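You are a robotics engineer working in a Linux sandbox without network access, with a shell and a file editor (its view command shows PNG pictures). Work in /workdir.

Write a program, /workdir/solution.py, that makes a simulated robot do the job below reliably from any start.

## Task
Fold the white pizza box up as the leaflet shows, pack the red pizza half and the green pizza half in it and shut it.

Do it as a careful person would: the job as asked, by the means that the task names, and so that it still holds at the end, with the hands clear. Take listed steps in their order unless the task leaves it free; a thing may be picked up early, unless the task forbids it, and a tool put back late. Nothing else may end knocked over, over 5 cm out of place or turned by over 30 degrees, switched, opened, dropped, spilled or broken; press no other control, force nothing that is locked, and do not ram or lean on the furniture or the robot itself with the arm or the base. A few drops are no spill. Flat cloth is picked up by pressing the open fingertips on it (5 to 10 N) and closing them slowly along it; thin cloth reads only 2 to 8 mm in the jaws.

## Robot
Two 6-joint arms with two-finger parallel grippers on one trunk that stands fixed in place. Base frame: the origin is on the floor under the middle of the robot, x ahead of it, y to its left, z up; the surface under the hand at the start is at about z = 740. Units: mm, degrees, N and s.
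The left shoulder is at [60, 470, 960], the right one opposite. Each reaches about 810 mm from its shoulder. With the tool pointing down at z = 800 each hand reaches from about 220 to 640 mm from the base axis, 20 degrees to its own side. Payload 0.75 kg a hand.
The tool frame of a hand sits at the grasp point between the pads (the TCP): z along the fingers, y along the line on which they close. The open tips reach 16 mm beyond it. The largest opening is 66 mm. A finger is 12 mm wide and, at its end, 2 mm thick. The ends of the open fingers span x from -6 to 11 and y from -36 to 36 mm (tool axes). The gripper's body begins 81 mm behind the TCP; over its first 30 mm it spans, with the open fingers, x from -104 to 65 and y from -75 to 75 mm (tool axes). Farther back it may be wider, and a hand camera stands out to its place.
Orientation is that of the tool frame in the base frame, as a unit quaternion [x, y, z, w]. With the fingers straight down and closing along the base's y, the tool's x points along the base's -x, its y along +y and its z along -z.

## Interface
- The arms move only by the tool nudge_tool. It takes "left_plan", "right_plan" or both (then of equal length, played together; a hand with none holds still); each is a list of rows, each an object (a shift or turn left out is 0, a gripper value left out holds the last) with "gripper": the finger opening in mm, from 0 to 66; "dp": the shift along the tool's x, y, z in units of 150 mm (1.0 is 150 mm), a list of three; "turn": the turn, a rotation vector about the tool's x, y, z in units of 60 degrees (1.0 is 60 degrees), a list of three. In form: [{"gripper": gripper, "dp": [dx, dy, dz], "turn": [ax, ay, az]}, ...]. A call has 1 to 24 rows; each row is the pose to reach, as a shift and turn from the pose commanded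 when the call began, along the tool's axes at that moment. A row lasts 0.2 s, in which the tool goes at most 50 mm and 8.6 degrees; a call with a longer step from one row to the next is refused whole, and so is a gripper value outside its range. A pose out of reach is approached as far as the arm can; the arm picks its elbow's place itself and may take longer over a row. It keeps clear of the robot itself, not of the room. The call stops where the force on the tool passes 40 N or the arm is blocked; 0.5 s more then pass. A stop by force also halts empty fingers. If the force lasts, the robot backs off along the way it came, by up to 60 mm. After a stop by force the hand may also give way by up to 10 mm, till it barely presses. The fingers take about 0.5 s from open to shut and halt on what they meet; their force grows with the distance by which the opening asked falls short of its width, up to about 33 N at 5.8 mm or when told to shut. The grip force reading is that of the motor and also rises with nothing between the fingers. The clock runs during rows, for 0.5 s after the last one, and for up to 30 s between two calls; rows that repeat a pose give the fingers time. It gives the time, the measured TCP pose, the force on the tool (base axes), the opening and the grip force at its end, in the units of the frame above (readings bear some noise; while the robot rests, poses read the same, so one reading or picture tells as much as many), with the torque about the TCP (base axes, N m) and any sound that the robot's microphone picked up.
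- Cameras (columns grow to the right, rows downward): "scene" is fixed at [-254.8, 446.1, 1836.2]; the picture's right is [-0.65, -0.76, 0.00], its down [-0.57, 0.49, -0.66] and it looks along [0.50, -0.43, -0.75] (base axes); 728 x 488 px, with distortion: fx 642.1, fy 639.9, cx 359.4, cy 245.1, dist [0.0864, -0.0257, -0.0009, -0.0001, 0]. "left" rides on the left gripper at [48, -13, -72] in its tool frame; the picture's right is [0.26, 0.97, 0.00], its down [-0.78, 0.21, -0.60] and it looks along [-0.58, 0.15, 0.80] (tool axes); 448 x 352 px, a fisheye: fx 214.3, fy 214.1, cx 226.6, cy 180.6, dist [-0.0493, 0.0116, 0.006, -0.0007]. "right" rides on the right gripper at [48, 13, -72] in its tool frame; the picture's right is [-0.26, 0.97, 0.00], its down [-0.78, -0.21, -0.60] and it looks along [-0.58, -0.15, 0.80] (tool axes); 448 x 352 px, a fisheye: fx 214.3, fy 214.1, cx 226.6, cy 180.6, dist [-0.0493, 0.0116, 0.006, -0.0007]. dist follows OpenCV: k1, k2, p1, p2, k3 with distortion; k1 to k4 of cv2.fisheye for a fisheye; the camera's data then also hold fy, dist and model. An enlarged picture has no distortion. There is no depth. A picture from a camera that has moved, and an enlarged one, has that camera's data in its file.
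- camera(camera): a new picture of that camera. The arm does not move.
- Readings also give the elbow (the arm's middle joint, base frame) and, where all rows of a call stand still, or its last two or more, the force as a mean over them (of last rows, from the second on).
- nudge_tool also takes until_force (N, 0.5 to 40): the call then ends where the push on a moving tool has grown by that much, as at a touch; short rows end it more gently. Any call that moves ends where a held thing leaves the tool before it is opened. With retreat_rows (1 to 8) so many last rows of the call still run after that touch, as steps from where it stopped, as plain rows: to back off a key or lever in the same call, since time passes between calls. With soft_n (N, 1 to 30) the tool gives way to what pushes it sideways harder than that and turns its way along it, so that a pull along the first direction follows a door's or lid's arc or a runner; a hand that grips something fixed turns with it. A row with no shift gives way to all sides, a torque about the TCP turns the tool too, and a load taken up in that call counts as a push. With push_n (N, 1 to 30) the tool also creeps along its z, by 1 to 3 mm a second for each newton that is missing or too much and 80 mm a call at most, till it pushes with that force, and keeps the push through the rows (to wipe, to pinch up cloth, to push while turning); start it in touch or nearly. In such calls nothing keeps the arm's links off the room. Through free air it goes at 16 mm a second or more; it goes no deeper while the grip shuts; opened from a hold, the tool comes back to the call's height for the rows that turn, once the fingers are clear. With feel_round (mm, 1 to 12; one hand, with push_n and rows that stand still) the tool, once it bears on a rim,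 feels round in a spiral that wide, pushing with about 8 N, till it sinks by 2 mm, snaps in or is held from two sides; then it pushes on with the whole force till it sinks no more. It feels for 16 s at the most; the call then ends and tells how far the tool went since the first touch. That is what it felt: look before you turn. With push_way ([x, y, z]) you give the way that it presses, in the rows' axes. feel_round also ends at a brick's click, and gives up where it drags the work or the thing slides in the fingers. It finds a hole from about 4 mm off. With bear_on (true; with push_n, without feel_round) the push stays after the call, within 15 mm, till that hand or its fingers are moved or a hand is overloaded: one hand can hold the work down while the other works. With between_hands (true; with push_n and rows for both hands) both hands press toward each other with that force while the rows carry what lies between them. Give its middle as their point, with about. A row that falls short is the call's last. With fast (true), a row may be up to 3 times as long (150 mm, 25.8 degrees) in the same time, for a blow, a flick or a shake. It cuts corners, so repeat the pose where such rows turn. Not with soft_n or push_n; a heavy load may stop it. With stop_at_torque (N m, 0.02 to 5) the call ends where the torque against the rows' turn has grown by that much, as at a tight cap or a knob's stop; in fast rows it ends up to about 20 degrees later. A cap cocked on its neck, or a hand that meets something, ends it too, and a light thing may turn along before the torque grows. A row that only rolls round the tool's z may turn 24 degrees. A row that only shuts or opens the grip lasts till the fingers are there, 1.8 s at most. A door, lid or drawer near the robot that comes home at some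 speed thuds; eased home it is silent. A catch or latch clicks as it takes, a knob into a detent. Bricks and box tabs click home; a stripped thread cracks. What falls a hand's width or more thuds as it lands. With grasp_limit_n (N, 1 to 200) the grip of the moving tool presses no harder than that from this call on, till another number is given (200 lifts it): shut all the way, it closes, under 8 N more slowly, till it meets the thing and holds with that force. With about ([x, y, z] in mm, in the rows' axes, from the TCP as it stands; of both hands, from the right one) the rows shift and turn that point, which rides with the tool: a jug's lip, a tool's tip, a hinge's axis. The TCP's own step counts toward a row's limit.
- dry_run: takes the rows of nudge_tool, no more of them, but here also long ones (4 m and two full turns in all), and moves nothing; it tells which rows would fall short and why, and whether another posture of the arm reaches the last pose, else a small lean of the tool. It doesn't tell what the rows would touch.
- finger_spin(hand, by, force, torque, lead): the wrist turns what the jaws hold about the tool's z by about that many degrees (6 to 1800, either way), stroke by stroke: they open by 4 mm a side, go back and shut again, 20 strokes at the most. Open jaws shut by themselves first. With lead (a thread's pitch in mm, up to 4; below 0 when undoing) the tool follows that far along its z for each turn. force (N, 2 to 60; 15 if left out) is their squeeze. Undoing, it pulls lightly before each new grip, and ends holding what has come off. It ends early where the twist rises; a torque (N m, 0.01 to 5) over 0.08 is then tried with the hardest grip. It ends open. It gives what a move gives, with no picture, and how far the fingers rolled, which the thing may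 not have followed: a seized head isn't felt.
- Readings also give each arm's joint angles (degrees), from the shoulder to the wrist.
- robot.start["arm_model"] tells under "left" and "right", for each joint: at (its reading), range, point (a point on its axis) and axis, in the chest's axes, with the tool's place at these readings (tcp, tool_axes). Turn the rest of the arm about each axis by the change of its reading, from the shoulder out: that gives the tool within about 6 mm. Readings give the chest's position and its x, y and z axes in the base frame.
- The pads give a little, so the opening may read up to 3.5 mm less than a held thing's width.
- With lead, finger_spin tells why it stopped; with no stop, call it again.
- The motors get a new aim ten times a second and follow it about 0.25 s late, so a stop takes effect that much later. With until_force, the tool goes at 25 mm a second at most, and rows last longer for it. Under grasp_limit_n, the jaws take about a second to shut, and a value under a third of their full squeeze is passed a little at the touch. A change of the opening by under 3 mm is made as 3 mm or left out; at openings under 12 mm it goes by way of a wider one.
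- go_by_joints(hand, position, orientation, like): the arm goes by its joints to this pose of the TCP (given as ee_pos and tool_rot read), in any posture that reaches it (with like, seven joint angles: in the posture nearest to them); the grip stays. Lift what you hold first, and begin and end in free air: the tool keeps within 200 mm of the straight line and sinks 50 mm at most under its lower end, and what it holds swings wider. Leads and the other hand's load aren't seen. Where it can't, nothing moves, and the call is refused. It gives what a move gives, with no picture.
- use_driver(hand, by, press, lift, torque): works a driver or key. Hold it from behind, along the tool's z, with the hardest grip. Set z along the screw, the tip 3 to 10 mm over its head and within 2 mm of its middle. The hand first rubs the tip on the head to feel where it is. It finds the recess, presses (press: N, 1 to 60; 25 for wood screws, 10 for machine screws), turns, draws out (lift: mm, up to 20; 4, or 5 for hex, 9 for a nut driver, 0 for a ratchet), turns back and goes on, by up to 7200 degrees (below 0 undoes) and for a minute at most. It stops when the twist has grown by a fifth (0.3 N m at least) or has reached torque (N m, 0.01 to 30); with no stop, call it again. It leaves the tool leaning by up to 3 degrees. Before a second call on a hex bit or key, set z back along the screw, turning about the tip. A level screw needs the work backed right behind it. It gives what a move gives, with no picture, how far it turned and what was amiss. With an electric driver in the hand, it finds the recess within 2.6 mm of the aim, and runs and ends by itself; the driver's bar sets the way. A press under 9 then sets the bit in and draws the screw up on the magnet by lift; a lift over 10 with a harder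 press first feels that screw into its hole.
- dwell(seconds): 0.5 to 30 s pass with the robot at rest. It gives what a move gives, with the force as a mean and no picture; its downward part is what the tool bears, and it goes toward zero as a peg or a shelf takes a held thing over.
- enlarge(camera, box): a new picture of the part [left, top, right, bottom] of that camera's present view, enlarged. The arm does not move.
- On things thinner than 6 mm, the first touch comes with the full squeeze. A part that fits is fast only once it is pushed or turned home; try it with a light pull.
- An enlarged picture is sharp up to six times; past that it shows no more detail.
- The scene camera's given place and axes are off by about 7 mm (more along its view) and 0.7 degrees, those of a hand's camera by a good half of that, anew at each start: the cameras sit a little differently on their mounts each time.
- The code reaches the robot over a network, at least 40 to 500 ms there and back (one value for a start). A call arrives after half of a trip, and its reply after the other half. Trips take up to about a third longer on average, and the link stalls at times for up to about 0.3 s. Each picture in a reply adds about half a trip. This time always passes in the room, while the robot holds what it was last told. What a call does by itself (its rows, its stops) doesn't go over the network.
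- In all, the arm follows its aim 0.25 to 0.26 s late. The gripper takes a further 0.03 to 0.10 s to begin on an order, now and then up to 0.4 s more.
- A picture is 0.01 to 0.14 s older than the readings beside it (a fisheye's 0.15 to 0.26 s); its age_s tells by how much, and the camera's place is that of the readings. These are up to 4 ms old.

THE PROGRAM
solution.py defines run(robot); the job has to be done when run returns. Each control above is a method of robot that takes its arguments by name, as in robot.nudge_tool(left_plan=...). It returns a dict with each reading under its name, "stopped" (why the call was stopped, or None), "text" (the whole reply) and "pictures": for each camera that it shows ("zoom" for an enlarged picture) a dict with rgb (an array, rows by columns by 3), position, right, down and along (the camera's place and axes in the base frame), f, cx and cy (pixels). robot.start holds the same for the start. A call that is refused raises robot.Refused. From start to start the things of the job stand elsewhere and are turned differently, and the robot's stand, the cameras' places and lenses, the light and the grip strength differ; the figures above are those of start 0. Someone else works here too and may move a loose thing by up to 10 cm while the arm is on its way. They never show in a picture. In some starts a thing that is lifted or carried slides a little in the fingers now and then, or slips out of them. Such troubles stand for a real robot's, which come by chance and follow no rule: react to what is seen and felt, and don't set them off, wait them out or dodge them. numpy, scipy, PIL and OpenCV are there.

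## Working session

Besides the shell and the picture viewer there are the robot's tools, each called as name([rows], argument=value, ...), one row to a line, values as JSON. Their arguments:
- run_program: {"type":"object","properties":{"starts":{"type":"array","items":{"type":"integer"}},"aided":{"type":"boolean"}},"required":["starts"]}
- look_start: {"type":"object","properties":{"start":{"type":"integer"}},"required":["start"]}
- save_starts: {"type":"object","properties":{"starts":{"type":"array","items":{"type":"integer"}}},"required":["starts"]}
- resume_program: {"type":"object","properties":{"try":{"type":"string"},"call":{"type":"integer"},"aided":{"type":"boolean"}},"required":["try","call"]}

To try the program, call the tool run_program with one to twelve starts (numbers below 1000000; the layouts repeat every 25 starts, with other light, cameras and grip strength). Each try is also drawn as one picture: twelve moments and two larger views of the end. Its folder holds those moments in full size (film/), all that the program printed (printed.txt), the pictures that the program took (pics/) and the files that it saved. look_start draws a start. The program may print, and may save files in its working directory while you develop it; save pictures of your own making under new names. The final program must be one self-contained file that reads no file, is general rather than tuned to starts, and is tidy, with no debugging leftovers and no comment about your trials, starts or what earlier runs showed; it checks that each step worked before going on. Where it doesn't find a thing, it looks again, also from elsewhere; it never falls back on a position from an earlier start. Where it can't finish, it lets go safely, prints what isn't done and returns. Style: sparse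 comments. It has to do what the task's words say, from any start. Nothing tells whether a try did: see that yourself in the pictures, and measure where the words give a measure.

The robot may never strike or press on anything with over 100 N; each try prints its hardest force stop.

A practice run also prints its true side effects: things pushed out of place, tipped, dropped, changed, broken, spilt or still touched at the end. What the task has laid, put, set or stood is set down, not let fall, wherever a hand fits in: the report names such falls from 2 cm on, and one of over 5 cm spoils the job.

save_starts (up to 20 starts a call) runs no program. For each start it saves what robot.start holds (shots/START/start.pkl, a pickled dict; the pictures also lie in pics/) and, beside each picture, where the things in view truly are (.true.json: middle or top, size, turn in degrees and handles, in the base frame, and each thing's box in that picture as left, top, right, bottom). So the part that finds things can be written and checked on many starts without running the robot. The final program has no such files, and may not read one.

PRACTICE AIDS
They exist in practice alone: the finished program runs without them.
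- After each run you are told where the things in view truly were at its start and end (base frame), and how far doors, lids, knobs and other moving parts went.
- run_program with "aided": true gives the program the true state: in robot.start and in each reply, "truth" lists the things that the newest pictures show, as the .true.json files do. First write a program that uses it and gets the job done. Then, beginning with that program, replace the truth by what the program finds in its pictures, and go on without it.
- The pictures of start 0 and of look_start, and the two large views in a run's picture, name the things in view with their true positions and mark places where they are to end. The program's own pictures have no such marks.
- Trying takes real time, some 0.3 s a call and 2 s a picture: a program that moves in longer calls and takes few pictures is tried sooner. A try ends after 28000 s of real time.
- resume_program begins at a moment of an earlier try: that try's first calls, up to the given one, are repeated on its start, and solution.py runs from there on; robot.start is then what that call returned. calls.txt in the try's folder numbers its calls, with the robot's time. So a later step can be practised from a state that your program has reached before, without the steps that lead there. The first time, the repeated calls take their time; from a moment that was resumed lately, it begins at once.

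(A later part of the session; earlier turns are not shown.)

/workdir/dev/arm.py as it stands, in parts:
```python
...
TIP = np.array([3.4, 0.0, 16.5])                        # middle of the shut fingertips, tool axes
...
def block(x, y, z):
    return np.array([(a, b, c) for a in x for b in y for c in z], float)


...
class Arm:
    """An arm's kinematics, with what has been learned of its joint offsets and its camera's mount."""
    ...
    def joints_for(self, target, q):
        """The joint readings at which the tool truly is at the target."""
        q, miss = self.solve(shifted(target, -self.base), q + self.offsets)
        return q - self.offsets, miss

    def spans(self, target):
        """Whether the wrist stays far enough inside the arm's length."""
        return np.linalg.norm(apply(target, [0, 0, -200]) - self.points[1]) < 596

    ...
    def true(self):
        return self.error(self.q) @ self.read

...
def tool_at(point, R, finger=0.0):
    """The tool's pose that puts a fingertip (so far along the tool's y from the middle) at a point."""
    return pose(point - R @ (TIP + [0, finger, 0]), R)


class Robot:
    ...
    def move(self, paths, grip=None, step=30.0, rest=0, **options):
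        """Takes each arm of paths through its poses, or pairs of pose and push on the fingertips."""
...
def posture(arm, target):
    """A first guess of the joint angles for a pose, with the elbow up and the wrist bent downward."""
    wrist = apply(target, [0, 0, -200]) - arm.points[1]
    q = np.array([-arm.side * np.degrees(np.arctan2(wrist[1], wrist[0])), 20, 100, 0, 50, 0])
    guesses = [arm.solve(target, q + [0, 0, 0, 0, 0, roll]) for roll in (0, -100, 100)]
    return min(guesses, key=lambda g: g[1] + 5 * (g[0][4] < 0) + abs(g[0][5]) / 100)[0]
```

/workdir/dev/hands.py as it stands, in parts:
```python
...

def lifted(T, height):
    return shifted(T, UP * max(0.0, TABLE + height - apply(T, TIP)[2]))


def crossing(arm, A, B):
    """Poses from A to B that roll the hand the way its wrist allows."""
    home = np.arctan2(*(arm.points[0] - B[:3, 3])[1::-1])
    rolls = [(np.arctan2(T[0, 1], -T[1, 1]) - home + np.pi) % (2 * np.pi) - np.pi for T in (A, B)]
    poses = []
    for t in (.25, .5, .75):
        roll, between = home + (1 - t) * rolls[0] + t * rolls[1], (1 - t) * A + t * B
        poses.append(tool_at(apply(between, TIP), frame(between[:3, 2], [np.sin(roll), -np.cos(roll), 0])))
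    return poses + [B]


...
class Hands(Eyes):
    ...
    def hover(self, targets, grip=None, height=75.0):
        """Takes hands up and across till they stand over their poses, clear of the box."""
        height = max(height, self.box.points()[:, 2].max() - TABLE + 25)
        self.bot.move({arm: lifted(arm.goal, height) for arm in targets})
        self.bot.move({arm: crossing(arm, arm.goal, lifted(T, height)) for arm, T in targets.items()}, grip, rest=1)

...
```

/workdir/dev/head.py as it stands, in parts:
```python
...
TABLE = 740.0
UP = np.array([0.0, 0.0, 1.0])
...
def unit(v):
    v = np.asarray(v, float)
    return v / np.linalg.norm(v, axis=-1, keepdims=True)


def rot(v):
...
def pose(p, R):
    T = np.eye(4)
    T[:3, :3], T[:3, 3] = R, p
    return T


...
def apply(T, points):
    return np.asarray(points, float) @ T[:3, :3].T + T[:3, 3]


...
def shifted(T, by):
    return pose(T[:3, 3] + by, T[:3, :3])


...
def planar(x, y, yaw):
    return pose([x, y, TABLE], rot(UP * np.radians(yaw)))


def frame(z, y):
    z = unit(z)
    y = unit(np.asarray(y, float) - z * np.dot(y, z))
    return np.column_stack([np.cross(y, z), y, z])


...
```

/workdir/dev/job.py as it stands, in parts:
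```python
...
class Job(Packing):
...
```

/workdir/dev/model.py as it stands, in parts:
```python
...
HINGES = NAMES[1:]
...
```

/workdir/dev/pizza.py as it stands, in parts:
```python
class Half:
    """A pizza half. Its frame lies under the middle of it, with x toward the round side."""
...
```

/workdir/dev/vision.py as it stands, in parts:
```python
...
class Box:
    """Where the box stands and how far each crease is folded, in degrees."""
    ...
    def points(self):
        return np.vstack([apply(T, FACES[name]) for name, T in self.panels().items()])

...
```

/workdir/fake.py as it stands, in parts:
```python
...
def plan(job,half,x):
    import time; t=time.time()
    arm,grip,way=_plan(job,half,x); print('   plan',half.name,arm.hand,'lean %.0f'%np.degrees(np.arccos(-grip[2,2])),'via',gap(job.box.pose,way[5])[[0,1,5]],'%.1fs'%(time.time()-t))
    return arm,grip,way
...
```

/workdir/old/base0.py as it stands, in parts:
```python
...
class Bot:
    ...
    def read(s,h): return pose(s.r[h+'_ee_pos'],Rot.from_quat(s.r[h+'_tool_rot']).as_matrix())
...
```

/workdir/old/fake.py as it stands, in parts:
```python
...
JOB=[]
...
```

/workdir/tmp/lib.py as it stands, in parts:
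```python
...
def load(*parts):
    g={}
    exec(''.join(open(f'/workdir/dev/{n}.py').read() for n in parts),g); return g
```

```bash
cd /workdir && cat dev/vision.py dev/find.py dev/pizza.py dev/cal.py
```

```text
# ---------------------------------------------------------------- pictures
def sample(image, uv):
    return map_coordinates(image, [uv[..., 1], uv[..., 0]], order=1, mode='nearest')


class View:
    """A picture, its camera's pose, and the pixels that the robot itself hides."""

    def __init__(self, picture, place=None, slack=(7.0, .7)):
        self.data, self.slack = picture, slack
        self.rgb = picture['rgb'].astype(np.float32)
        axes = np.array([picture['right'], picture['down'], picture['along']]).T
        self.given = pose(picture['position'], Rotation.from_matrix(axes).as_matrix())
        self.pose = self.given if place is None else place @ self.given
        self.pale = cv2.GaussianBlur(self.rgb.min(axis=2), (0, 0), .7) + 12
        self.height, self.width = self.pale.shape
        self.hidden = np.zeros(self.pale.shape, np.uint8)
        if picture.get('model') == 'fisheye':
            rows, columns = np.indices(self.pale.shape)
            self.hidden[np.hypot(columns - picture['cx'], rows - picture['cy']) > 1.0 * picture['f']] = 1

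    def project(self, points, at=None):
        data, at = self.data, self.pose if at is None else at
        x, y, z = np.moveaxis((points - at[:3, 3]) @ at[:3, :3], -1, 0)
        if data.get('model') == 'fisheye':
            r = np.hypot(x, y) + 1e-9
            angle = np.arctan2(r, z)
            scale = angle * np.polyval([*data['dist'][::-1], 1], np.minimum(angle, 1.3) ** 2) / r
            x, y = x * scale, y * scale
        else:
            x, y = x / np.maximum(z, 1), y / np.maximum(z, 1)
            if data.get('model') == 'radial':
                k1, k2, p1, p2, k3 = data['dist']
                r2 = np.minimum(x * x + y * y, 1.5)
                scale = 1 + r2 * (k1 + r2 * (k2 + r2 * k3))
                x, y = (x * scale + 2 * p1 * x * y + p2 * (r2 + 2 * x * x),
                        y * scale + 2 * p2 * x * y + p1 * (r2 + 2 * y * y))
        return np.stack([data['f'] * x + data['cx'], data.get('fy', data['f']) * y + data['cy']], -1)

    def hide(self, hulls, margin=3):
        mask = np.zeros_like(self.hidden)
        for hull in hulls:
            points = np.vstack([t * hull[:, None] + (1 - t) * hull for t in (.25, .5)]).reshape(-1, 3)
            ahead = unit(points - self.pose[:3, 3]) @ self.pose[:3, 2] > .15
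            if ahead.sum() > 2:
                cv2.fillConvexPoly(mask, cv2.convexHull(self.project(points[ahead]).round().astype(np.int32)), 1)
        self.hidden |= cv2.dilate(mask, np.ones((2 * margin + 1,) * 2, np.uint8))

    def shows(self, uv):
        u, v = np.moveaxis(uv.round().astype(int), -1, 0)
        inside = (u > 2) & (u < self.width - 3) & (v > 2) & (v < self.height - 3)
        return inside & (self.hidden[v.clip(0, self.height - 1), u.clip(0, self.width - 1)] == 0)

    def normals(self, points, along, out, at=None):
        """The pixels of edge points and the edges' outward normals in the picture."""
        uv = self.project(points, at)
        n = unit(self.project(points + .3 * along, at) - uv + 1e-9)[:, ::-1] * [1, -1]
        return uv, n * np.sign(((self.project(points + .3 * out, at) - uv) * n).sum(1))[:, None]


def find_edges(image, uv, n, reach, either=False):
    """How far out along each normal the picture falls from bright to dark, and how steeply."""
    s = np.arange(-reach - 1, reach + 1.1, .5)
    profile = sample(image, uv[:, None] + s[:, None] * n[:, None])
    fall = (profile[:, :-2] - profile[:, 2:]) / np.maximum(profile[:, :-2], profile[:, 2:]) ** .5
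    fall = fall / profile.max(1)[:, None] ** .5
    fall = np.where(np.reshape(either, (-1, 1)), abs(fall), fall)
    s = s[1:-1]
    k = np.argmax(np.minimum(fall, .25 + .3 * fall) * np.exp(-.7 * (s / reach) ** 2), 1).clip(1, len(s) - 2)
    a, b, c = (fall[np.arange(len(k)), k + i] for i in (-1, 0, 1))
    return s[k] + .5 * np.clip(.5 * (a - c) / np.minimum(a - 2 * b + c, -1e-6), -1, 1), b


def finger_edges(width):
    """Points on the fingers' outline as their own camera sees it, with tangents and outward ways."""
    lines = [((-1.4, 0, 16.5), (8.2, 0, 16.5), 8, (0, -1, 1)), ((-1.4, 0, 16.5), (-13.8, 3.4, -18.5), 14, (-1, -1, 0)),
             ((8.2, 2.8, 16.5), (14.3, 15.5, -13.5), 14, (1, 1, .3))]
    rows = np.array([(np.add(a, np.subtract(b, a) * t) + [0, width / 2, 0], unit(np.subtract(b, a)), out)
                     for a, b, count, out in lines for t in np.linspace(.12, .88, count)])
    return np.moveaxis(np.vstack([rows, rows * [1, -1, 1]]), 1, 0)


def fit_mount(view, arm):
    """How the hand camera sits on its mount, from the fingers' outline: estimate and information matrix."""
    points, along, out = finger_edges(arm.width)
    mount = inv(arm.read) @ view.given
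    dark = 1000 / (cv2.GaussianBlur(view.rgb.max(axis=2), (0, 0), .6) + 25)
    coarse = np.log(cv2.GaussianBlur(dark, (0, 0), 1.5))
    shifts = np.stack(np.meshgrid(*[np.arange(-24, 25, 2)] * 2), -1).reshape(-1, 1, 2)
    options = []
    for depth in range(-15, 16, 3):
        uv, n = view.normals(points, along, out, mount @ small([0, 0, depth, 0, 0, 0]))
        score = np.clip(sample(coarse, uv + shifts - 3 * n) - sample(coarse, uv + shifts + 3 * n), -.3, .4).sum(1)
        options.append((score.max(), [*(-.47 * shifts[score.argmax(), 0]), depth, 0, 0, 0]))
    x = np.array(max(options)[1], float)
    bright = -1000 / dark
    prior = np.diag(1 / MOUNT_SPREAD ** 2)
    for reach in (6, 4, 3, 2, 2):
        uv, n = view.normals(points, along, out, mount @ small(x))
        d, strength = find_edges(bright - bright.min() + 20, uv, n, reach)
        J = np.stack([((view.project(points, mount @ small(x + .01 * e)) - uv) * n).sum(1) / .01 for e in np.eye(6)], 1)
        w = (strength > .02) / (1 + (d / (.25 * reach)) ** 2)
        information = J.T @ (J * w[:, None])
        x = x + np.linalg.solve(information + prior, J.T @ (w * d) - prior @ x)
    return x, information


MOUNT_SPREAD = np.array([3, 3, 6, .25, .25, .25])


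class Box:
    """Where the box stands and how far each crease is folded, in degrees."""

    def __init__(self, place, angles=None):
        self.pose = place
        self.angles = dict.fromkeys(HINGES, 0.0) | (angles or {})

    def copy(self, **angles):
        return Box(self.pose.copy(), self.angles | angles)

    def panels(self):
        return {name: self.pose @ T for name, T in panel_poses(self.angles).items()}

    def points(self):
        return np.vstack([apply(T, FACES[name]) for name, T in self.panels().items()])

    def covers(self, eye, points, panels, own, nearer):
        """Whether the sight line to each point meets another panel, before the point or anywhere."""
        met = np.zeros(len(points), bool)
        for k, name in enumerate(NAMES):
            local = inv(panels[name])
            e, p = apply(local, eye), apply(local, points)
            face = np.sign(e[2]) * CARD / 2
            t = (e[2] - face) / np.where(abs(e[2] - p[:, 2]) < 1e-6, 1e-6, e[2] - p[:, 2])
            test = np.flatnonzero((t > 0) & (own != k) & ~met & ((t < .995) | (not nearer)))
            met[test] = within(PANELS[name][3], (e + t[test, None] * (p[test] - e))[:, :2])
        return met

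    def edges(self, view):
        """The edge points that a view should show: panel, place, pixel, normal, and whether card lies behind."""
        panels, eye = self.panels(), view.pose[:3, 3]
        T = np.array([panels[name] for name in NAMES])[EDGE_PANEL]
        points = np.einsum('nij,nj->ni', T[:, :3, :3], EDGE_AT) + T[:, :3, 3]
        out, normal = np.einsum('nij,nj->ni', T[:, :3, :3], EDGE_OUT), T[:, :3, 2]
        along, sight = np.cross(normal, out), unit(eye - points)
        facing = (normal * sight).sum(1)
        aside = unit(np.cross(along, sight))
        aside *= np.sign((aside * out).sum(1))[:, None]
        points = points + CARD / 2 * np.where(EDGE_CREASE[:, None], aside, normal * np.sign(facing)[:, None])
        uv, n = view.normals(points, along, out)
        keep = view.shows(uv) & (abs(facing) > .12) & ((points - eye) @ view.pose[:3, 2] > 10)
        own, points, uv, n, aside, out, sight, crease = (
            a[keep] for a in (EDGE_PANEL, points, uv, n, aside, out, sight, EDGE_CREASE))
        pixel = np.linalg.norm(points - eye, axis=1)[:, None] / view.data['f']
        backed = self.covers(eye, points + aside * (.5 + pixel), panels, own, False)
        keep = ~self.covers(eye, points - aside * pixel, panels, own, True) & ~(backed & crease)
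        keep &= ~self.covers(eye, points + aside * .3, panels, own, True)
        faint = backed & (CARD * (out * sight).sum(1) < .7 * pixel[:, 0])
        return own[keep], points[keep], uv[keep], n[keep], faint[keep]


def lineage(name):
    return [] if name == 'base' else [name] + lineage(PANELS[name][0])


MOVES = np.array([[hinge in lineage(name) for hinge in HINGES] for name in NAMES])


def fit_box(box, views, spread, reaches=(8, 6, 4, 3, 2, 2)):
    """Fits the box and the cameras to the pictures' edges.

    spread says how unsure the box is: 'shift', 'turn', 'lift', 'tilt' and the creases by name.
    Gives each view's share of matching edge points and the information matrix of all unknowns.
    """
    loose = [spread.get(k, .01) for k in ('shift', 'shift', 'lift', 'tilt', 'tilt', 'turn', *HINGES)]
    size = len(loose)
    prior = np.diag(1 / np.r_[loose, np.repeat([view.slack for view in views], 3)] ** 2)
    x = np.zeros(len(prior))
    for reach in reaches:
        panels = box.panels()
        creases = [(panels[h][:3, :3] @ [PANELS[h][2][1], -PANELS[h][2][0], 0], apply(panels[h], [*PANELS[h][1], 0]))
                   for h in HINGES]
        rows, found, weights, owners = [], [], [], []
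        for k, view in enumerate(views):
            own, points, uv, n, faint = box.edges(view)
            zoom = max(1.0, view.data['f'] / np.linalg.norm(box.pose[:3, 3] - view.pose[:3, 3]) / 1.3)
            d, strength = find_edges(view.pale, uv, n, round(reach * zoom), faint)
            G = np.stack([((view.project(points + .1 * e) - uv) * n).sum(1) / .1 for e in np.eye(3)], 1)
            J = np.zeros((len(d), len(x)))
            J[:, :3], J[:, 3:6] = G, np.radians(np.cross(points - box.pose[:3, 3], G))
            for j, (axis, origin) in enumerate(creases):
                J[:, 6 + j] = MOVES[own, j] * np.radians(np.cross(points - origin, G) @ axis)
            J[:, size + 6 * k:size + 6 * k + 6] = -np.hstack([G, np.radians(np.cross(points - view.pose[:3, 3], G))])
            good = (strength * zoom ** .5 > np.where(faint, .03, .06)) & view.shows(uv + d[:, None] * n)
            rows.append(J / zoom), found.append(d / zoom), weights.append(good * np.where(faint, .3, 1.0))
            owners.append(np.c_[own, np.full(len(d), k), faint])
        J, d, weight, step = np.vstack(rows), np.concatenate(found), np.concatenate(weights), np.zeros(len(x))
        for _ in range(4):
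            w = weight / (1 + ((d - J @ step) / (.22 * reach)) ** 2)
            information = J.T @ (J * w[:, None])
            step = np.linalg.solve(information + prior, J.T @ (w * d) - prior @ x)
        x += step
        box.pose = pose(box.pose[:3, 3] + step[:3], rot(np.radians(step[3:6])) @ box.pose[:3, :3])
        for name, change in zip(HINGES, step[6:size]):
            box.angles[name] += change
        for view, change in zip(views, step[size:].reshape(-1, 6)):
            view.pose = pose(view.pose[:3, 3] + change[:3], rot(np.radians(change[3:])) @ view.pose[:3, :3])
    return Fit(np.vstack(owners), (weight > 0) & (abs(d - J @ step) < 1.0), information, prior)


class Fit:
    def __init__(self, owners, matches, information, prior):
        self.panel, self.view, self.clear = owners[:, 0], owners[:, 1], owners[:, 2] == 0
        self.matches, self.information = matches, information
        self.spread = dict(zip(['x', 'y', 'z', 'roll', 'pitch', 'turn'] + HINGES,
                               np.sqrt(np.diag(np.linalg.inv(information + prior)))))

    def share(self, *names):
        """The share of the clear edge points of these panels that the pictures bear out, and their number."""
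        chosen = self.clear & np.isin(self.panel, [NAMES.index(name) for name in names or NAMES])
        return self.matches[chosen].sum() / max(chosen.sum(), 1), chosen.sum()


def aim_camera(box, view, span=7):
    """Turns the camera of a view, by up to span degrees, till the box's edges fall on the picture's."""
    _, points, uv, n, faint = box.edges(view)
    points, n = points[~faint], n[~faint]
    coarse = np.log(cv2.GaussianBlur(view.pale, (0, 0), 2))
    grid = np.arange(-span, span + .1)
    poses = [view.pose @ small([0, 0, 0, a, b, c]) for a in grid for b in grid for c in (-.6 * span, 0, .6 * span)]
    uv = np.array([view.project(points, at) for at in poses])
    score = np.clip(sample(coarse, uv - 3 * n) - sample(coarse, uv + 3 * n), 0, .6) * view.shows(uv)
    view.pose = poses[score.sum(1).argmax()]


CELL = 4.0
AREA = np.stack(np.meshgrid(np.arange(120, 800, CELL), np.arange(-480, 480, CELL)), -1)


def from_above(views, images, height, unseen=0.0):
    """The mean of the views' images over a level plane."""
    points = np.dstack([AREA, np.full(AREA.shape[:2], TABLE + height)])
    total, count = .1 * unseen, .1
    for view, image in zip(views, images):
        uv = view.project(points)
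        shown = view.shows(uv) & ((points - view.pose[:3, 3]) @ view.pose[:3, 2] > 0)
        total, count = total + sample(image, uv) * shown, count + shown
    return (total / count).astype(np.float32)


def card_colour(view):
    r, g, b = np.moveaxis(cv2.GaussianBlur(view.rgb, (0, 0), 1) + 1, -1, 0)
    return np.clip((b / r - .58) / .18, 0, 1) * np.clip((g - 55) / 40, 0, 1) * np.clip((r / g - .65) / .15, 0, 1)


def find_box(box, views, turns):
    """The place on the table where a box of this shape best covers what looks like card, and how well."""
    points = apply(inv(box.pose), box.points())
    levels = (points[:, 2] / 20).round().astype(int)
    images = [card_colour(view) for view in views]
    maps = {level: from_above(views, images, 20 * level, .35) for level in {0, *levels}}
    best = -1, None
    for turn in turns:
        cells = (points @ rot(UP * np.radians(turn)).T / CELL).round().astype(int) + 85
        kernels = {level: np.zeros((171, 171), np.float32) for level in maps}
        for level, kernel in kernels.items():
            np.add.at(kernel, tuple(cells[levels == level, 1::-1].T), 1 / len(cells))
        covered = cv2.morphologyEx(np.uint8(sum(kernels.values()) > 0), cv2.MORPH_CLOSE, np.ones((3, 3)))
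        ring = cv2.dilate(covered, np.ones((13, 13))) - covered
        kernels[0] -= ring / ring.sum()
        score = sum(cv2.filter2D(maps[level], -1, kernels[level], borderType=cv2.BORDER_CONSTANT) for level in maps)
        k = np.unravel_index(score.argmax(), score.shape)
        if score[k] > best[0]:
            best = score[k], planar(*AREA[k], turn)
    return best


class Half:
    """A pizza half. Its frame lies under the middle of it, with x toward the round side."""

    def __init__(self, name, place):
        self.name, self.pose = name, place

    def outline(self):
        angles = np.linspace(-90, 90, 19)
        return apply(self.pose, np.c_[49.5 * cosd(angles) - 25, 49.5 * sind(angles), np.full(19, 16)])


# ---------------------------------------------------------------- looking
def hand_view(bot, arm, slack=(.7, .2)):
    picture = bot.call('camera', camera=arm.hand)['pictures'][arm.hand]
    view = View(picture, arm.error(arm.q), slack)
    view.pose = view.pose @ small(arm.mount)
    view.hide(arm.parts()[:3] + bot.other(arm).parts())
    return view


def tilted(lean, y):
    """Tool axes with the fingers leaning by these angles toward x and y, and closing along about y."""
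    return frame([np.tan(np.radians(lean[0])), np.tan(np.radians(lean[1])), -1], y)


def calibrate(bot, box):
    """Learns both arms' offsets from pictures of the flat blank, taken in several postures."""
    seen = {arm: [] for arm in bot.arms.values()}
    mounts = {arm: [] for arm in seen}
    for lean_x, lean_y, roll, x, y, height in ((5, 20, 45, -20, 130, 140), (-15, 30, 85, 0, 120, 95),
                                               (25, 25, 10, -30, 120, 80), (5, 28, 125, 20, 115, 85),
                                               (0, 8, 80, -30, 125, 60)):
        targets = {arm: tool_at(box.pose[:3, 3] + box.pose[:3, :3] @ [x, arm.side * y - 50, height],
                                tilted((lean_x, -arm.side * lean_y), [arm.side * sind(roll), cosd(roll), 0]))
                   for arm in seen}
        bot.move(targets, rest=2)
        for arm in seen:
            view = hand_view(bot, arm, slack=(15, 4))
            mounts[arm].append(fit_mount(view, arm))
            aim_camera(box, view)
            fit = fit_box(box.copy(), [view], {}, (10, 8, 6, 4, 3, 2, 2))
            if fit.share()[0] > .6 and fit.share()[1] > 100:
                seen[arm].append((arm.q, view.given, view.pose, fit.information[-6:, -6:]))
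    arms = list(seen)
    spread = np.r_[20, 20, 3, np.tile(np.r_[1, .4, .5, 2.5, 2, 2.5, 2.5, 2.5, 2.5, MOUNT_SPREAD], 2)]
    floor = np.diag(np.repeat([.4, .1], 3) ** 2)

    def misfits(x):
        moved = box.pose @ small([x[0], x[1], 0, 0, 0, x[2]]) @ inv(box.pose)
        out = [x / spread]
        for arm, values in zip(arms, x[3:].reshape(2, -1)):
            arm.offsets, arm.base, arm.mount = np.split(values, [6, 9])
            for q, given, found, information in seen[arm]:
                miss = gap(arm.error(q) @ given @ small(arm.mount), moved @ found)
                out.append(np.linalg.solve(np.linalg.cholesky(np.linalg.inv(information + 1e-3 * np.eye(6)) + floor), miss))
            for mount, information in mounts[arm]:
                out.append(np.linalg.cholesky(information / len(mounts[arm]) + 1e-3 * np.eye(6)).T @ (arm.mount - mount))
        return np.concatenate(out)

    result = least_squares(misfits, np.zeros(len(spread)), loss='soft_l1', f_scale=2)
    print('calibration %.2f' % np.sqrt(np.mean(misfits(result.x) ** 2)), [len(v) for v in seen.values()])
    box.pose = box.pose @ small([result.x[0], result.x[1], 0, 0, 0, result.x[2]])
    for arm in arms:
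        arm.goal = arm.true
```

```bash
cd /workdir && cat fake.py tmp/lib.py tmp/lay.py; ls tmp | head -100; ls runs | tail -5
```

```text
"""Kinematic dry run: fake.py LAYOUT...  (reach and clearances, with ideal outcomes of each step)"""
import sys,types,traceback,pickle,glob,json
g={}; exec(compile(open('/workdir/solution.py').read(),'solution.py','exec'),g); globals().update(g)
def where():
    return '<'.join(f'{f.name}:{f.lineno}' for f in traceback.extract_stack()[::-1] if f.filename=='solution.py' and f.name not in('reach','work','move','play','step','do'))[:60]
def fplay(self,rows,grip,options):
    worst=(99,); notes=set(); job=JOB[0]
    for a,w in grip.items(): a.width=49 if 'grasp_limit_n' in options and w==0 else w
    n=max(map(len,rows.values()))
    for k in range(n):
        for a in rows:
            T,push=rows[a][k]; q,miss=a.joints_for(T,a.q); a.q=q; a.read=a.aim=a.forward(q)[0]; a.goal,a.push=T,push
            if miss>3 and not any('MISS' in s for s in notes): notes.add(f'{a.hand} MISS q={q.round()}')
            if abs(q[4])<14: notes.add(f'{a.hand} q5 small')
            if q[2]<27: notes.add(f'{a.hand} stretched')
            if abs(q[5])>165 or abs(q[3])>165: notes.add(f'{a.hand} roll limit')
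            if q[4]>120: notes.add(f'{a.hand} pitch limit')
            if k%3==0 or k==n-1:
                worst=min(worst,surround(T,a.width,a.side,job.box if job.now not in('lid','back','place') else None))
                for i,h in enumerate(hand_parts(a.width,a.side)):
                    for name,o in OBST.items():
                        if not(name in('red','green','board') and job.now in('red','green','aside') and i<2): worst=min(worst,(hull_gap(apply(T,h),o)+(5 if i<2 else 0),PARTS[i],name))
        if k%3==0 or k==n-1:
            hl,hr=self.left.parts(),self.right.parts()
            worst=min(worst,min((hull_gap(x,y),(PARTS+['up','fore'])[i],(PARTS+['up','fore'])[j]) for i,x in enumerate(hl) for j,y in enumerate(hr)))
    if worst[0]<8: notes.add('gap %.0f %s-%s'%worst)
    if notes: print('  **',where(),*notes)
Robot.play=fplay
def fswing(self,arm,T):
    arm.q,miss=arm.joints_for(T,posture(arm,T)); arm.goal=T; arm.read=arm.aim=arm.forward(arm.q)[0]
    if miss>3: print('  ** swing miss',where())
Robot.swing=fswing
Robot.call=lambda self,name,**k:dict(text='',stopped=None,clock=0)
Job.confirm=Job.confirm_half=lambda *a:None
_scoop=Job.scoop
def scoop(*a):
    _scoop(*a); return True
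Job.scoop=scoop
g['hand_view']=lambda *a,**k:None
def step(job,name,action):
    job.now=name
    if VERBOSE: print(name)
    try: action()
    except Retry as e: print('  retry',name,e)
    if job.holder: job.release()
    a=job.box.angles
    if name=='place': job.box.pose=action.args[0]
    elif name[:4]=='side': a.update({name:92,'fear'+name[-1]:-35,'bear'+name[-1]:-35})
    elif name=='front': a.update(front=90,top=80,inner=90)
    elif name=='flap': a[name]=55
    elif name=='back': a.update(back=44,lid=3)
    elif name=='lid': a.update(back=88,lid=93,flap=85)
    elif name in('red','green'): action.args[0].pose=job.box.pose@small([action.args[1],-2,3,0,0,0]); OBST.pop(name)
    elif name=='aside': action.args[0].pose=job.box.pose@small([35,-2,3,0,0,0])
    else: a[name]=92
    job.overview()
Job.step=step
_plan=Job.plan
def plan(job,half,x):
    import time; t=time.time()
    arm,grip,way=_plan(job,half,x); print('   plan',half.name,arm.hand,'lean %.0f'%np.degrees(np.arccos(-grip[2,2])),'via',gap(job.box.pose,way[5])[[0,1,5]],'%.1fs'%(time.time()-t))
    return arm,grip,way
Job.plan=plan
VERBOSE='-v' in sys.argv; PACK='pack' in sys.argv
for i in [a for a in sys.argv[1:] if a.isdigit()]:
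    print('layout',i)
    s=pickle.load(open(f'/workdir/shots/{i}/start.pkl','rb')); T={}
    for f in glob.glob(f'/workdir/shots/{i}/pics/*.true.json'):
        d=json.load(open(f))
        for x in (d if isinstance(d,list) else d.get('things',d)): T[x['name']]=x
    job=Job(types.SimpleNamespace(start=s)); JOB[:]=[job]; job.now=''
    job.box=truth_box(T.values())
    job.halves=[Half(n,pose(np.array(T[n+' pizza half']['centre'])-8*UP,rot(UP*np.radians(T[n+' pizza half']['yaw'])))) for n in('red','green')]
    r,gr=(h.pose[:3,3] for h in job.halves); d=unit(r-gr); job.board=(r[0]+gr[0])/2-58*abs(d[1])-90*abs(d[0])
    OBST={h.name:np.vstack([h.outline(),h.outline()-16*UP]) for h in job.halves}
    OBST['board']=apply(pose((r+gr)/2,job.halves[0].pose[:3,:3]),block((-90,90),(-58,58),(-8,0)))
    for a,P in job.lookout(350,-20,330).items(): job.bot.swing(a,P)
    if PACK:
        job.box=Box(planar(330,10,0),dict.fromkeys(HINGES,91)|dict(back=44,lid=3,flap=55))
    job.overview()
    try: job.do()
    except Failed as e: print('FAILED',e)
import sys,pickle,glob,json,time
def load(*parts):
    g={}
    exec(''.join(open(f'/workdir/dev/{n}.py').read() for n in parts),g); return g
import json,glob,numpy as np,pickle
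for i in range(25):
    T={}
    for f in glob.glob(f'shots/{i}/pics/*.true.json'):
        d=json.load(open(f))
        for x in (d if isinstance(d,list) else d.get('things',d)): T[x['name']]=x
    g=lambda n:(T[n]['centre'],T[n]['yaw']) if n in T else ([np.nan]*3,np.nan)
    b,by=g('white pizza box'); r,ry=g('red pizza half'); gr,gy=g('green pizza half'); l,ly=g('pizza box leaflet')
    def d(p): return min(np.hypot(p[0]-60,p[1]-470),np.hypot(p[0]-60,p[1]+470))
    c=(np.array(r)+gr)/2; a=np.arctan2(r[1]-gr[1],r[0]-gr[0]); 
    edge=c[0]-abs(58*np.sin(a))-abs(90*np.cos(a))
    print(i,'box %4.0f %4.0f %4.0f'%(b[0],b[1],(by%360)-180),'| red %4.0f %4.0f %4.0f d%4.0f'%(r[0],r[1],ry,d(r)),'| green %4.0f %4.0f %4.0f d%4.0f'%(gr[0],gr[1],gy,d(gr)),'| edge %4.0f'%edge,'| leaflet %4.0f %4.0f'%tuple(l[:2]))
print(json.dumps(T['red pizza half']))
a.png
b.png
fitk.py
geo.py
lay.py
lib.py
m.png
m0.png
m1.png
m2.png
mont.py
plat.py
rect.py
rect2.py
s0.png
t_find.py
tops.py
045_start9
046_start9
047_start9
048_start9
049_start9
```

View /workdir/start0/pics/000_scene.png

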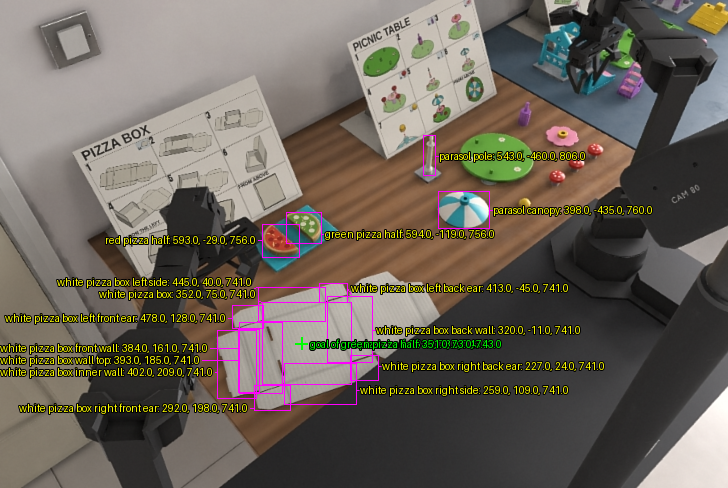

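```bash
cd /workdir && python3 tmp/lay.py; ls runs/049_start9 runs/049_start9/film
```

```text
0 box  352   75  -20 | red  593  -29   91 d 692 | green  594 -119  -89 d 639 | edge  535 | leaflet  nan  nan
1 box  365  109   11 | red  598  112   86 d 646 | green  591   22  -94 d 695 | edge  530 | leaflet  nan  nan
2 box  411   93   -7 | red  598 -166  -89 d 618 | green  597  -76   91 d 666 | edge  539 | leaflet  nan  nan
3 box  410  -54   32 | red  601  150   96 d 629 | green  610   60  -84 d 686 | edge  539 | leaflet  nan  nan
4 box  381  -68   -7 | red  605   40   95 d 694 | green  613  -50  -85 d 694 | edge  543 | leaflet  nan  nan
5 box  385  -11    5 | red  587   28   97 d 688 | green  598  -61  -83 d 676 | edge  524 | leaflet  nan  nan
6 box  389  -39   17 | red  612 -187  -83 d 620 | green  601  -98   97 d 657 | edge  538 | leaflet  nan  nan
7 box  391   15   -5 | red  580 -145  -87 d 613 | green  576  -55   93 d 662 | edge  516 | leaflet  nan  nan
8 box  348  -19   19 | red  603  -25   90 d 702 | green  603 -115  -90 d 649 | edge  545 | leaflet  nan  nan
9 box  383   38   -6 | red  574   71   92 d 651 | green  576  -19  -88 d 685 | edge  515 | leaflet  nan  nan
10 box  440  -41   12 | red  654 -171  -86 d 665 | green  648  -81   94 d 705 | edge  587 | leaflet  nan  nan
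11 box  363   42  -12 | red  560   48   89 d 654 | green  558  -42  -91 d 657 | edge  499 | leaflet  nan  nan
12 box  371 -109   -1 | red  589  130   96 d 629 | green  597   40  -84 d 688 | edge  527 | leaflet  nan  nan
13 box  321  -16  -22 | red  575  176   86 d 593 | green  567   86  -94 d 636 | edge  505 | leaflet  nan  nan
14 box  354    6  -15 | red  565  114   90 d 618 | green  565   24  -90 d 674 | edge  507 | leaflet  nan  nan
15 box  343   12  -13 | red  564   89   81 d 632 | green  550    0  -99 d 679 | edge  486 | leaflet  nan  nan
16 box  335  128    9 | red  557   82   89 d 631 | green  555   -8  -91 d 677 | edge  496 | leaflet  nan  nan
17 box  319   -1    7 | red  545  131   94 d 592 | green  551   41  -86 d 652 | edge  484 | leaflet  nan  nan
18 box  388 -102    0 | red  586  114   88 d 635 | green  582   24  -92 d 687 | edge  522 | leaflet  nan  nan
19 box  299  118   10 | red  545   37   78 d 650 | green  526  -51 -102 d 627 | edge  460 | leaflet  nan  nan
20 box  368  154  -29 | red  546   43   89 d 647 | green  543  -47  -91 d 642 | edge  484 | leaflet  nan  nan
21 box  352  -20    4 | red  608  154   92 d 633 | green  611   64  -88 d 684 | edge  549 | leaflet  nan  nan
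22 box  336  144  -24 | red  543  122  100 d 595 | green  558   33  -80 d 663 | edge  478 | leaflet  nan  nan
23 box  346  -88    7 | red  593   67   88 d 668 | green  590  -23  -92 d 693 | edge  531 | leaflet  nan  nan
24 box  384   98   -9 | red  582  103   91 d 638 | green  584   13  -89 d 695 | edge  523 | leaflet  nan  nan
{"name": "red pizza half", "centre": [582.0, 103.0, 756.0], "size": [50.0, 99.0, 16.0], "yaw": 91.0, "tilt": 0, "foot_top_z": [748.0, 764.0], "box": [145, 164, 162, 194]}
runs/049_start9:
calls.txt
ck_back.pkl
ck_ready.pkl
film
film.png
pics
printed.txt
solution.py

runs/049_start9/film:
00_669s.png
01_670s.png
02_670s.png
03_707s.png
04_707s.png
05_747s.png
06_747s.png
07_787s.png
08_787s.png
09_832s.png
10_832s.png
11_833s.png
```

```bash
cd /workdir && python3 - <<'E'
import re
p='dev/hands.py'; s=open(p).read()
s=s.replace('''def lifted(T, height):
    return shifted(T, UP * max(0.0, TABLE + height - apply(T, TIP)[2]))
''','''def lifted(arm, T, height):
    """A pose raised to a height, and drawn in toward the shoulder if the arm is too short for that."""
    T = shifted(T, UP * max(0.0, TABLE + height - apply(T, TIP)[2]))
    while not arm.spans(T):
        T = shifted(T, 5 * unit((arm.points[1] - T[:3, 3]) * [1, 1, 0]))
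    return T
''')
s=s.replace("self.bot.move({arm: lifted(arm.goal, height) for arm in targets})","self.bot.move({arm: lifted(arm, arm.goal, height) for arm in targets})")
s=s.replace("crossing(arm, arm.goal, lifted(T, height))","crossing(arm, arm.goal, lifted(arm, T, height))")
s=s.replace("        poses.append(tool_at(apply(between, TIP), frame(between[:3, 2], [np.sin(roll), -np.cos(roll), 0])))","        poses.append(lifted(arm, tool_at(apply(between, TIP), frame(between[:3, 2], [np.sin(roll), -np.cos(roll), 0])), 0))")
open(p,'w').write(s)
E
./mk && (time python3 fake.py 9 19 10 > tmp/f1.txt 2>&1 & python3 fake.py pack 0 2 3 6 8 10 13 21 24 > tmp/f2.txt 2>&1; wait); cat tmp/f1.txt; cat tmp/f2.txt
```

```text
layout 9
  ** turn_up:908<fold_panel:926<fold_side:1059 gap 4 rail-cam
  ** turn_up:916<fold_panel:926<fold_side:1059 gap 4 rail-cam
  ** hover:835<overview:769 gap 3 rail-cam
  ** hover:836<overview:769 gap 7 f--f+
  ** pin:847<fold_panel:921<fold_side:1059 gap 7 rail-platform
  ** scoop:871<<genexpr>:923<fold_panel:923<fold_side:1059 gap 7 rail-platform
  ** scoop:872<<genexpr>:923<fold_panel:923<fold_side:1059 gap 6 rail-platform
  ** scoop:887<<genexpr>:923<fold_panel:923<fold_side:1059 gap 7 rail-platform
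  ** turn_up:901<fold_panel:926<fold_side:1059 gap 6 rail-platform
  ** turn_up:903<fold_panel:926<fold_side:1059 gap 5 rail-platform
  ** fold_ear:1074 gap 8 rail-platform
  ** fold_ear:1076 gap 8 rail-platform
  ** fold_ear:1074 gap 6 rail-platform
  ** fold_ear:1076 gap 6 rail-platform
  ** fold_ear:1077 left q5 small
  ** fold_front:1104 gap 7 rail-cam
  ** fold_front:1104 gap 5 rail-cam
  ** fold_front:1109 gap 5 rail-cam
  ** fold_front:1109 gap 5 rail-cam
  ** fold_front:1113 gap 6 rail-cam
  ** scoop:887<<genexpr>:923<fold_panel:923<fold_wing:1128 gap 5 rail-platform
  ** turn_up:903<fold_panel:926<fold_wing:1128 gap 8 rail-platform
   plan red left lean 19 via [130.   29.5  46. ] 0.1s
   plan green right lean 33 via [109.  -15.5 -44. ] 0.1s
layout 19
  ** drag:942 left q5 small
  ** turn_up:908<fold_panel:926<fold_side:1059 gap 4 rail-cam
  ** turn_up:916<fold_panel:926<fold_side:1059 gap 4 rail-cam
  ** hover:835<overview:769 gap 3 rail-cam
  ** hover:836<overview:769 gap 7 f--f+
  ** pin:847<fold_panel:921<fold_side:1059 gap 7 rail-platform
  ** scoop:871<<genexpr>:923<fold_panel:923<fold_side:1059 gap 7 rail-platform
  ** scoop:872<<genexpr>:923<fold_panel:923<fold_side:1059 gap 6 rail-platform
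  ** scoop:887<<genexpr>:923<fold_panel:923<fold_side:1059 gap 7 rail-platform
  ** turn_up:901<fold_panel:926<fold_side:1059 gap 6 rail-platform
  ** turn_up:903<fold_panel:926<fold_side:1059 gap 5 rail-platform
  ** fold_ear:1074 gap 8 rail-platform
  ** fold_ear:1076 gap 8 rail-platform
  ** fold_ear:1074 gap 6 rail-platform
  ** fold_ear:1076 gap 6 rail-platform
  ** fold_ear:1077 left q5 small
  ** fold_ear:1080 left q5 small
  ** fold_front:1104 gap 7 rail-cam
  ** fold_front:1104 gap 5 rail-cam
  ** fold_front:1109 gap 5 rail-cam
  ** fold_front:1109 gap 5 rail-cam
  ** fold_front:1113 gap 6 rail-cam
  ** scoop:872<<genexpr>:923<fold_panel:923<fold_wing:1128 gap 6 f--board
  ** turn_up:903<fold_panel:926<fold_wing:1128 gap 7 f--board
  ** scoop:887<<genexpr>:923<fold_panel:923<fold_wing:1128 gap 5 rail-platform
  ** turn_up:903<fold_panel:926<fold_wing:1128 gap 8 rail-platform
   plan red left lean 19 via [115.5  12.5  39. ] 0.1s
   plan green right lean 11 via [ 84.  -31.5 -51. ] 0.0s
layout 10
  ** turn_up:908<fold_panel:926<fold_side:1059 gap 4 rail-cam
  ** turn_up:916<fold_panel:926<fold_side:1059 gap 4 rail-cam
  ** hover:835<overview:769 gap 3 rail-cam
  ** hover:836<overview:769 gap 7 f--f+
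  ** pin:847<fold_panel:921<fold_side:1059 gap 7 rail-platform
  ** scoop:871<<genexpr>:923<fold_panel:923<fold_side:1059 gap 7 rail-platform
  ** scoop:872<<genexpr>:923<fold_panel:923<fold_side:1059 gap 6 rail-platform
  ** scoop:887<<genexpr>:923<fold_panel:923<fold_side:1059 gap 7 rail-platform
  ** turn_up:901<fold_panel:926<fold_side:1059 gap 6 rail-platform
  ** turn_up:903<fold_panel:926<fold_side:1059 gap 5 rail-platform
  ** fold_ear:1074 gap 8 rail-platform
  ** fold_ear:1076 gap 8 rail-platform
  ** fold_ear:1074 gap 6 rail-platform
  ** fold_ear:1076 gap 6 rail-platform
  ** fold_ear:1077 left q5 small
  ** fold_front:1104 gap 7 rail-cam
  ** fold_front:1104 gap 5 rail-cam
  ** fold_front:1109 gap 5 rail-cam
  ** fold_front:1109 gap 5 rail-cam
  ** fold_front:1113 gap 6 rail-cam
  ** scoop:887<<genexpr>:923<fold_panel:923<fold_wing:1128 gap 5 rail-platform
  ** turn_up:903<fold_panel:926<fold_wing:1128 gap 8 rail-platform
   plan red right lean 22 via [100.  -15.   -8.6] 0.2s
   plan green right lean 39 via [150.  -15.  119.8] 0.6s
  ** pack:1026 right q5 small
  ** pack:1028 gap 3 cam-lid
  ** pack:1031 gap 3 cam-lid
  ** pack:1032 gap 7 cam-lid
layout 0
  retry red no hand reaches it
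   plan green right lean 13 via [100.  -15.  -35.6] 0.1s
layout 2
   plan red right lean 8 via [100.  -15.  -35.6] 0.0s
   plan green right lean 25 via [119.5 -44.  135.5] 0.1s
layout 3
   plan red left lean 11 via [143.5  69.   48. ] 0.1s
  retry green no hand reaches it
layout 6
   plan red right lean 11 via [100.  -15.   -8.3] 0.1s
   plan green right lean 19 via [100.  -15.  146.8] 0.1s
layout 8
  retry red no hand reaches it
   plan green right lean 19 via [100. -15. -36.] 0.1s
layout 10
   plan red right lean 22 via [100.  -15.   -8.6] 0.2s
   plan green right lean 39 via [150.  -15.  119.8] 0.6s
  ** pack:1026 right q5 small
  ** pack:1028 gap 3 cam-lid
  ** pack:1031 gap 3 cam-lid
  ** pack:1032 gap 7 cam-lid
layout 13
   plan red left lean 6 via [130.5  82.   43. ] 0.1s
   plan green left lean 13 via [ 104.5   37.  -137. ] 0.1s
layout 21
   plan red left lean 13 via [147.  71.  46.] 0.1s
   plan green left lean 30 via [ 126.5   26.  -134. ] 0.1s
layout 24
   plan red left lean 13 via [134.   45.5  45.5] 0.1s
  retry green no hand reaches it
real	0m22.618s
user	0m22.357s
sys	0m0.184s
```

```bash
cd /workdir && cat > tmp/t_plan.py <<'E'
import sys; sys.argv=sys.argv[:1]
exec(open('/workdir/fake.py').read())
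def setup(i,bx=330,by=10):
    s=pickle.load(open(f'/workdir/shots/{i}/start.pkl','rb')); T={}
    for f in glob.glob(f'/workdir/shots/{i}/pics/*.true.json'):
        d=json.load(open(f))
        for x in (d if isinstance(d,list) else d.get('things',d)): T[x['name']]=x
    job=Job(types.SimpleNamespace(start=s)); JOB[:]=[job]; job.now=''
    job.halves=[Half(n,pose(np.array(T[n+' pizza half']['centre'])-8*UP,rot(UP*np.radians(T[n+' pizza half']['yaw'])))) for n in('red','green')]
    job.box=Box(planar(bx,by,0),dict.fromkeys(HINGES,91)|dict(back=44,lid=3,flap=55))
    return job
def follows(self,poses):
    q = posture(self, poses[0]); m=[]
    for target in poses:
        q, miss = self.joints_for(target, q); m.append(q[4] if miss<1 else -99)
    print(self.hand,'lean %.0f'%np.degrees(np.arccos(-poses[0][2,2])),np.round(m)); return min(m)>12
Arm.follows=follows
if __name__=='__main__':
  for i,k,x in ((0,0,16),(3,1,-28),(24,1,-28)):
    job=setup(i); print(i)
    try: job.plan(job.halves[k],x)
    except Retry as e: print(e)
E
python3 tmp/t_plan.py | awk 'NR<=14 || /^[0-9]|no hand/' | head -60
```

```text
0
right lean 33 [-99.  56.  43.  34.  29.  26.  27.  30.  34.  39.  34.]
right lean 33 [-99.  56.  40.  31.  26.  25.  27.  31.  35.  39.  34.]
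right lean 33 [-99.  56.  42.  34.  31.  32.  32.  34.  36.  39.  34.]
right lean 33 [-99.  56.  46.  39.  34.  29.  24.  26.  31.  39.  34.]
right lean 33 [-99.  56.  44.  37.  31.  26.  21.  23.  30.  39.  34.]
right lean 33 [-99.  56.  42.  33.  29.  28.  29.  31.  35.  39.  34.]
right lean 33 [-99.  56.  39.  32.  35.  44.  43.  41.  40.  39.  34.]
right lean 33 [-99.  56.  44.  37.  34.  35.  34.  35.  37.  39.  34.]
right lean 33 [-99.  56.  48.  42.  38.  34.  27.  27.  32.  39.  34.]
right lean 33 [-99.  56.  46.  39.  34.  30.  24.  24.  30.  39.  34.]
right lean 33 [-99.  56.  41.  36.  42.  53.  48.  45.  42.  39.  34.]
right lean 33 [-99.  56.  43.  36.  32.  32.  31.  33.  35.  39.  34.]
right lean 33 [-99.  56.  40.  34.  38.  47.  45.  42.  41.  39.  34.]
no hand reaches it
3
no hand reaches it
24
no hand reaches it
```

```bash
cd /workdir && cat > tmp/t2.py <<'E'
__name__='x'
exec(open('/workdir/tmp/t_plan.py').read())
def follows(self,poses):
    q = posture(self, poses[0]); print(self.hand,q.round(1),self.joints_for(poses[0],q), np.linalg.norm(apply(poses[0],[0,0,-200])-self.points[1])); return True
Arm.follows=follows
for i,k,x in ((0,0,16),(3,1,-28),(24,1,-28),(9,1,-28),(10,1,-28)):
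    job=setup(i); job.plan(job.halves[k],x)
print(job.left.limits, job.left.points)
E
python3 tmp/t2.py
```

```text
right [ 44.8  70.   32.  -23.5  51.4  56.1] (array([ 44.8,  70. ,  32. , -23.5,  51.4,  56.1]), np.float64(7.9046739873087875)) 595.7609670652829
   plan red right lean 33 via [139.5 -20.5 135.5] 0.1s
left [ 42.6  70.   32.7 -25.8  53.1  61.6] (array([ 42.6,  70. ,  32.7, -25.8,  53.1,  61.6]), np.float64(2.863031228079464)) 595.0665665718311
   plan green left lean 33 via [ 126.   24. -132.] 0.1s
left [ 48.2  70.   34.6 -33.9  48.9  68. ] (array([ 48.2,  70. ,  34.6, -33.9,  48.9,  68. ]), np.float64(6.351538882860208)) 593.1148155860392
   plan green left lean 39 via [ 113.     0.5 -134.5] 0.1s
right [ 46.5  68.   37.2 -24.7  49.3  58.3] (array([ 46.5,  68. ,  37.2, -24.7,  49.3,  58.3]), np.float64(0.000734970180506914)) 590.1474152817846
   plan green right lean 33 via [109.  -15.5 -44. ] 0.1s
right [ 37.6  70.   34.1 -21.3  44.3  46.7] (array([ 37.6,  70. ,  34.1, -21.3,  44.3,  46.7]), np.float64(2.340642120819573)) 593.6760226805474
   plan green right lean 36 via [100.  -15.  119.8] 0.2s
[[-175.  175.]
 [-104.   70.]
 [   2.  178.]
 [-175.  175.]
 [-105.  126.]
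 [-175.  175.]] [[  60.   469.9  912. ]
 [  60.   469.9  960.1]
 [ 141.1  322.  1215.2]
 [ 236.3  148.3 1243.4]
 [ 283.8   61.5 1257.5]
 [ 282.4   63.6 1152.8]]
```

```bash
cd /workdir && cat > tmp/t2.py <<'E'
__name__='x'
exec(open('/workdir/tmp/t_plan.py').read())
def need(job,h,side,off,twist,lim=69):
    for lean in range(0,56,2):
        for arm in (job.left,job.right):
            ex=h.pose[:3,1]*np.sign(h.pose[0,1]); ey=np.cross(UP,ex)*-arm.side
            c=h.pose[:3,3]-25*h.pose[:3,0]
            Rz=rot(UP*np.radians(-arm.side*twist)); ex,ey=Rz@ex,Rz@ey
            z=unit(np.tan(np.radians(lean))*ex+np.tan(np.radians(side))*ey-UP)
            R=frame(z,np.cross(z,-ex))
            depth = -((block((-1.4, 8.2), (-33, 33), [16.5]) - TIP) @ R.T)[:, 2].min()
            T=tool_at(c+25*Rz@h.pose[:3,0]+ex*(lean/9-off)+UP*(1.5+depth),R)
            if not arm.spans(T): continue
            q,miss=arm.joints_for(T,posture(arm,T))
            if miss<.5 and q[1]<lim: return lean
    return 99
for i in range(25):
    job=setup(i)
    print(i,*[[need(job,h,*o) for o in ((6,0,0),(6,12,0),(10,0,0),(10,12,0),(6,0,15),(6,12,15))] for h in job.halves])
E
python3 tmp/t2.py
```

```text
0 [36, 30, 30, 26, 28, 24] [12, 8, 10, 6, 14, 10]
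1 [14, 12, 12, 8, 16, 14] [36, 32, 32, 26, 28, 24]
2 [6, 2, 4, 0, 8, 6] [22, 18, 18, 16, 18, 16]
3 [8, 6, 6, 2, 10, 8] [36, 30, 30, 24, 26, 22]
4 [46, 38, 36, 30, 34, 30] [34, 30, 30, 26, 32, 28]
5 [99, 36, 34, 28, 34, 28] [24, 22, 22, 18, 26, 22]
6 [6, 4, 6, 2, 10, 6] [18, 14, 16, 12, 16, 12]
7 [4, 0, 2, 0, 8, 4] [20, 16, 18, 14, 18, 14]
8 [48, 38, 38, 32, 32, 28] [16, 12, 12, 10, 16, 14]
9 [16, 14, 14, 10, 18, 14] [32, 28, 28, 24, 30, 26]
10 [20, 16, 18, 16, 22, 18] [38, 34, 34, 30, 32, 28]
11 [18, 14, 14, 12, 18, 16] [20, 16, 16, 12, 20, 16]
12 [8, 6, 6, 2, 10, 8] [40, 34, 32, 26, 28, 24]
13 [0, 0, 0, 0, 2, 0] [12, 8, 8, 6, 10, 6]
14 [4, 2, 2, 0, 8, 4] [28, 24, 22, 18, 22, 18]
15 [10, 6, 8, 4, 12, 10] [28, 24, 24, 20, 22, 20]
16 [10, 6, 6, 2, 12, 8] [30, 26, 24, 20, 28, 24]
17 [0, 0, 0, 0, 0, 0] [18, 14, 14, 10, 14, 12]
18 [10, 8, 8, 6, 14, 10] [34, 28, 28, 24, 26, 22]
19 [16, 12, 14, 10, 18, 14] [8, 4, 2, 0, 10, 6]
20 [16, 12, 12, 8, 16, 12] [14, 10, 10, 6, 14, 12]
21 [10, 6, 8, 4, 12, 8] [32, 26, 26, 22, 26, 22]
22 [0, 0, 0, 0, 0, 0] [26, 22, 20, 16, 20, 16]
23 [22, 20, 20, 16, 24, 20] [42, 34, 34, 28, 34, 30]
24 [12, 8, 8, 6, 14, 10] [44, 36, 36, 30, 30, 26]
```

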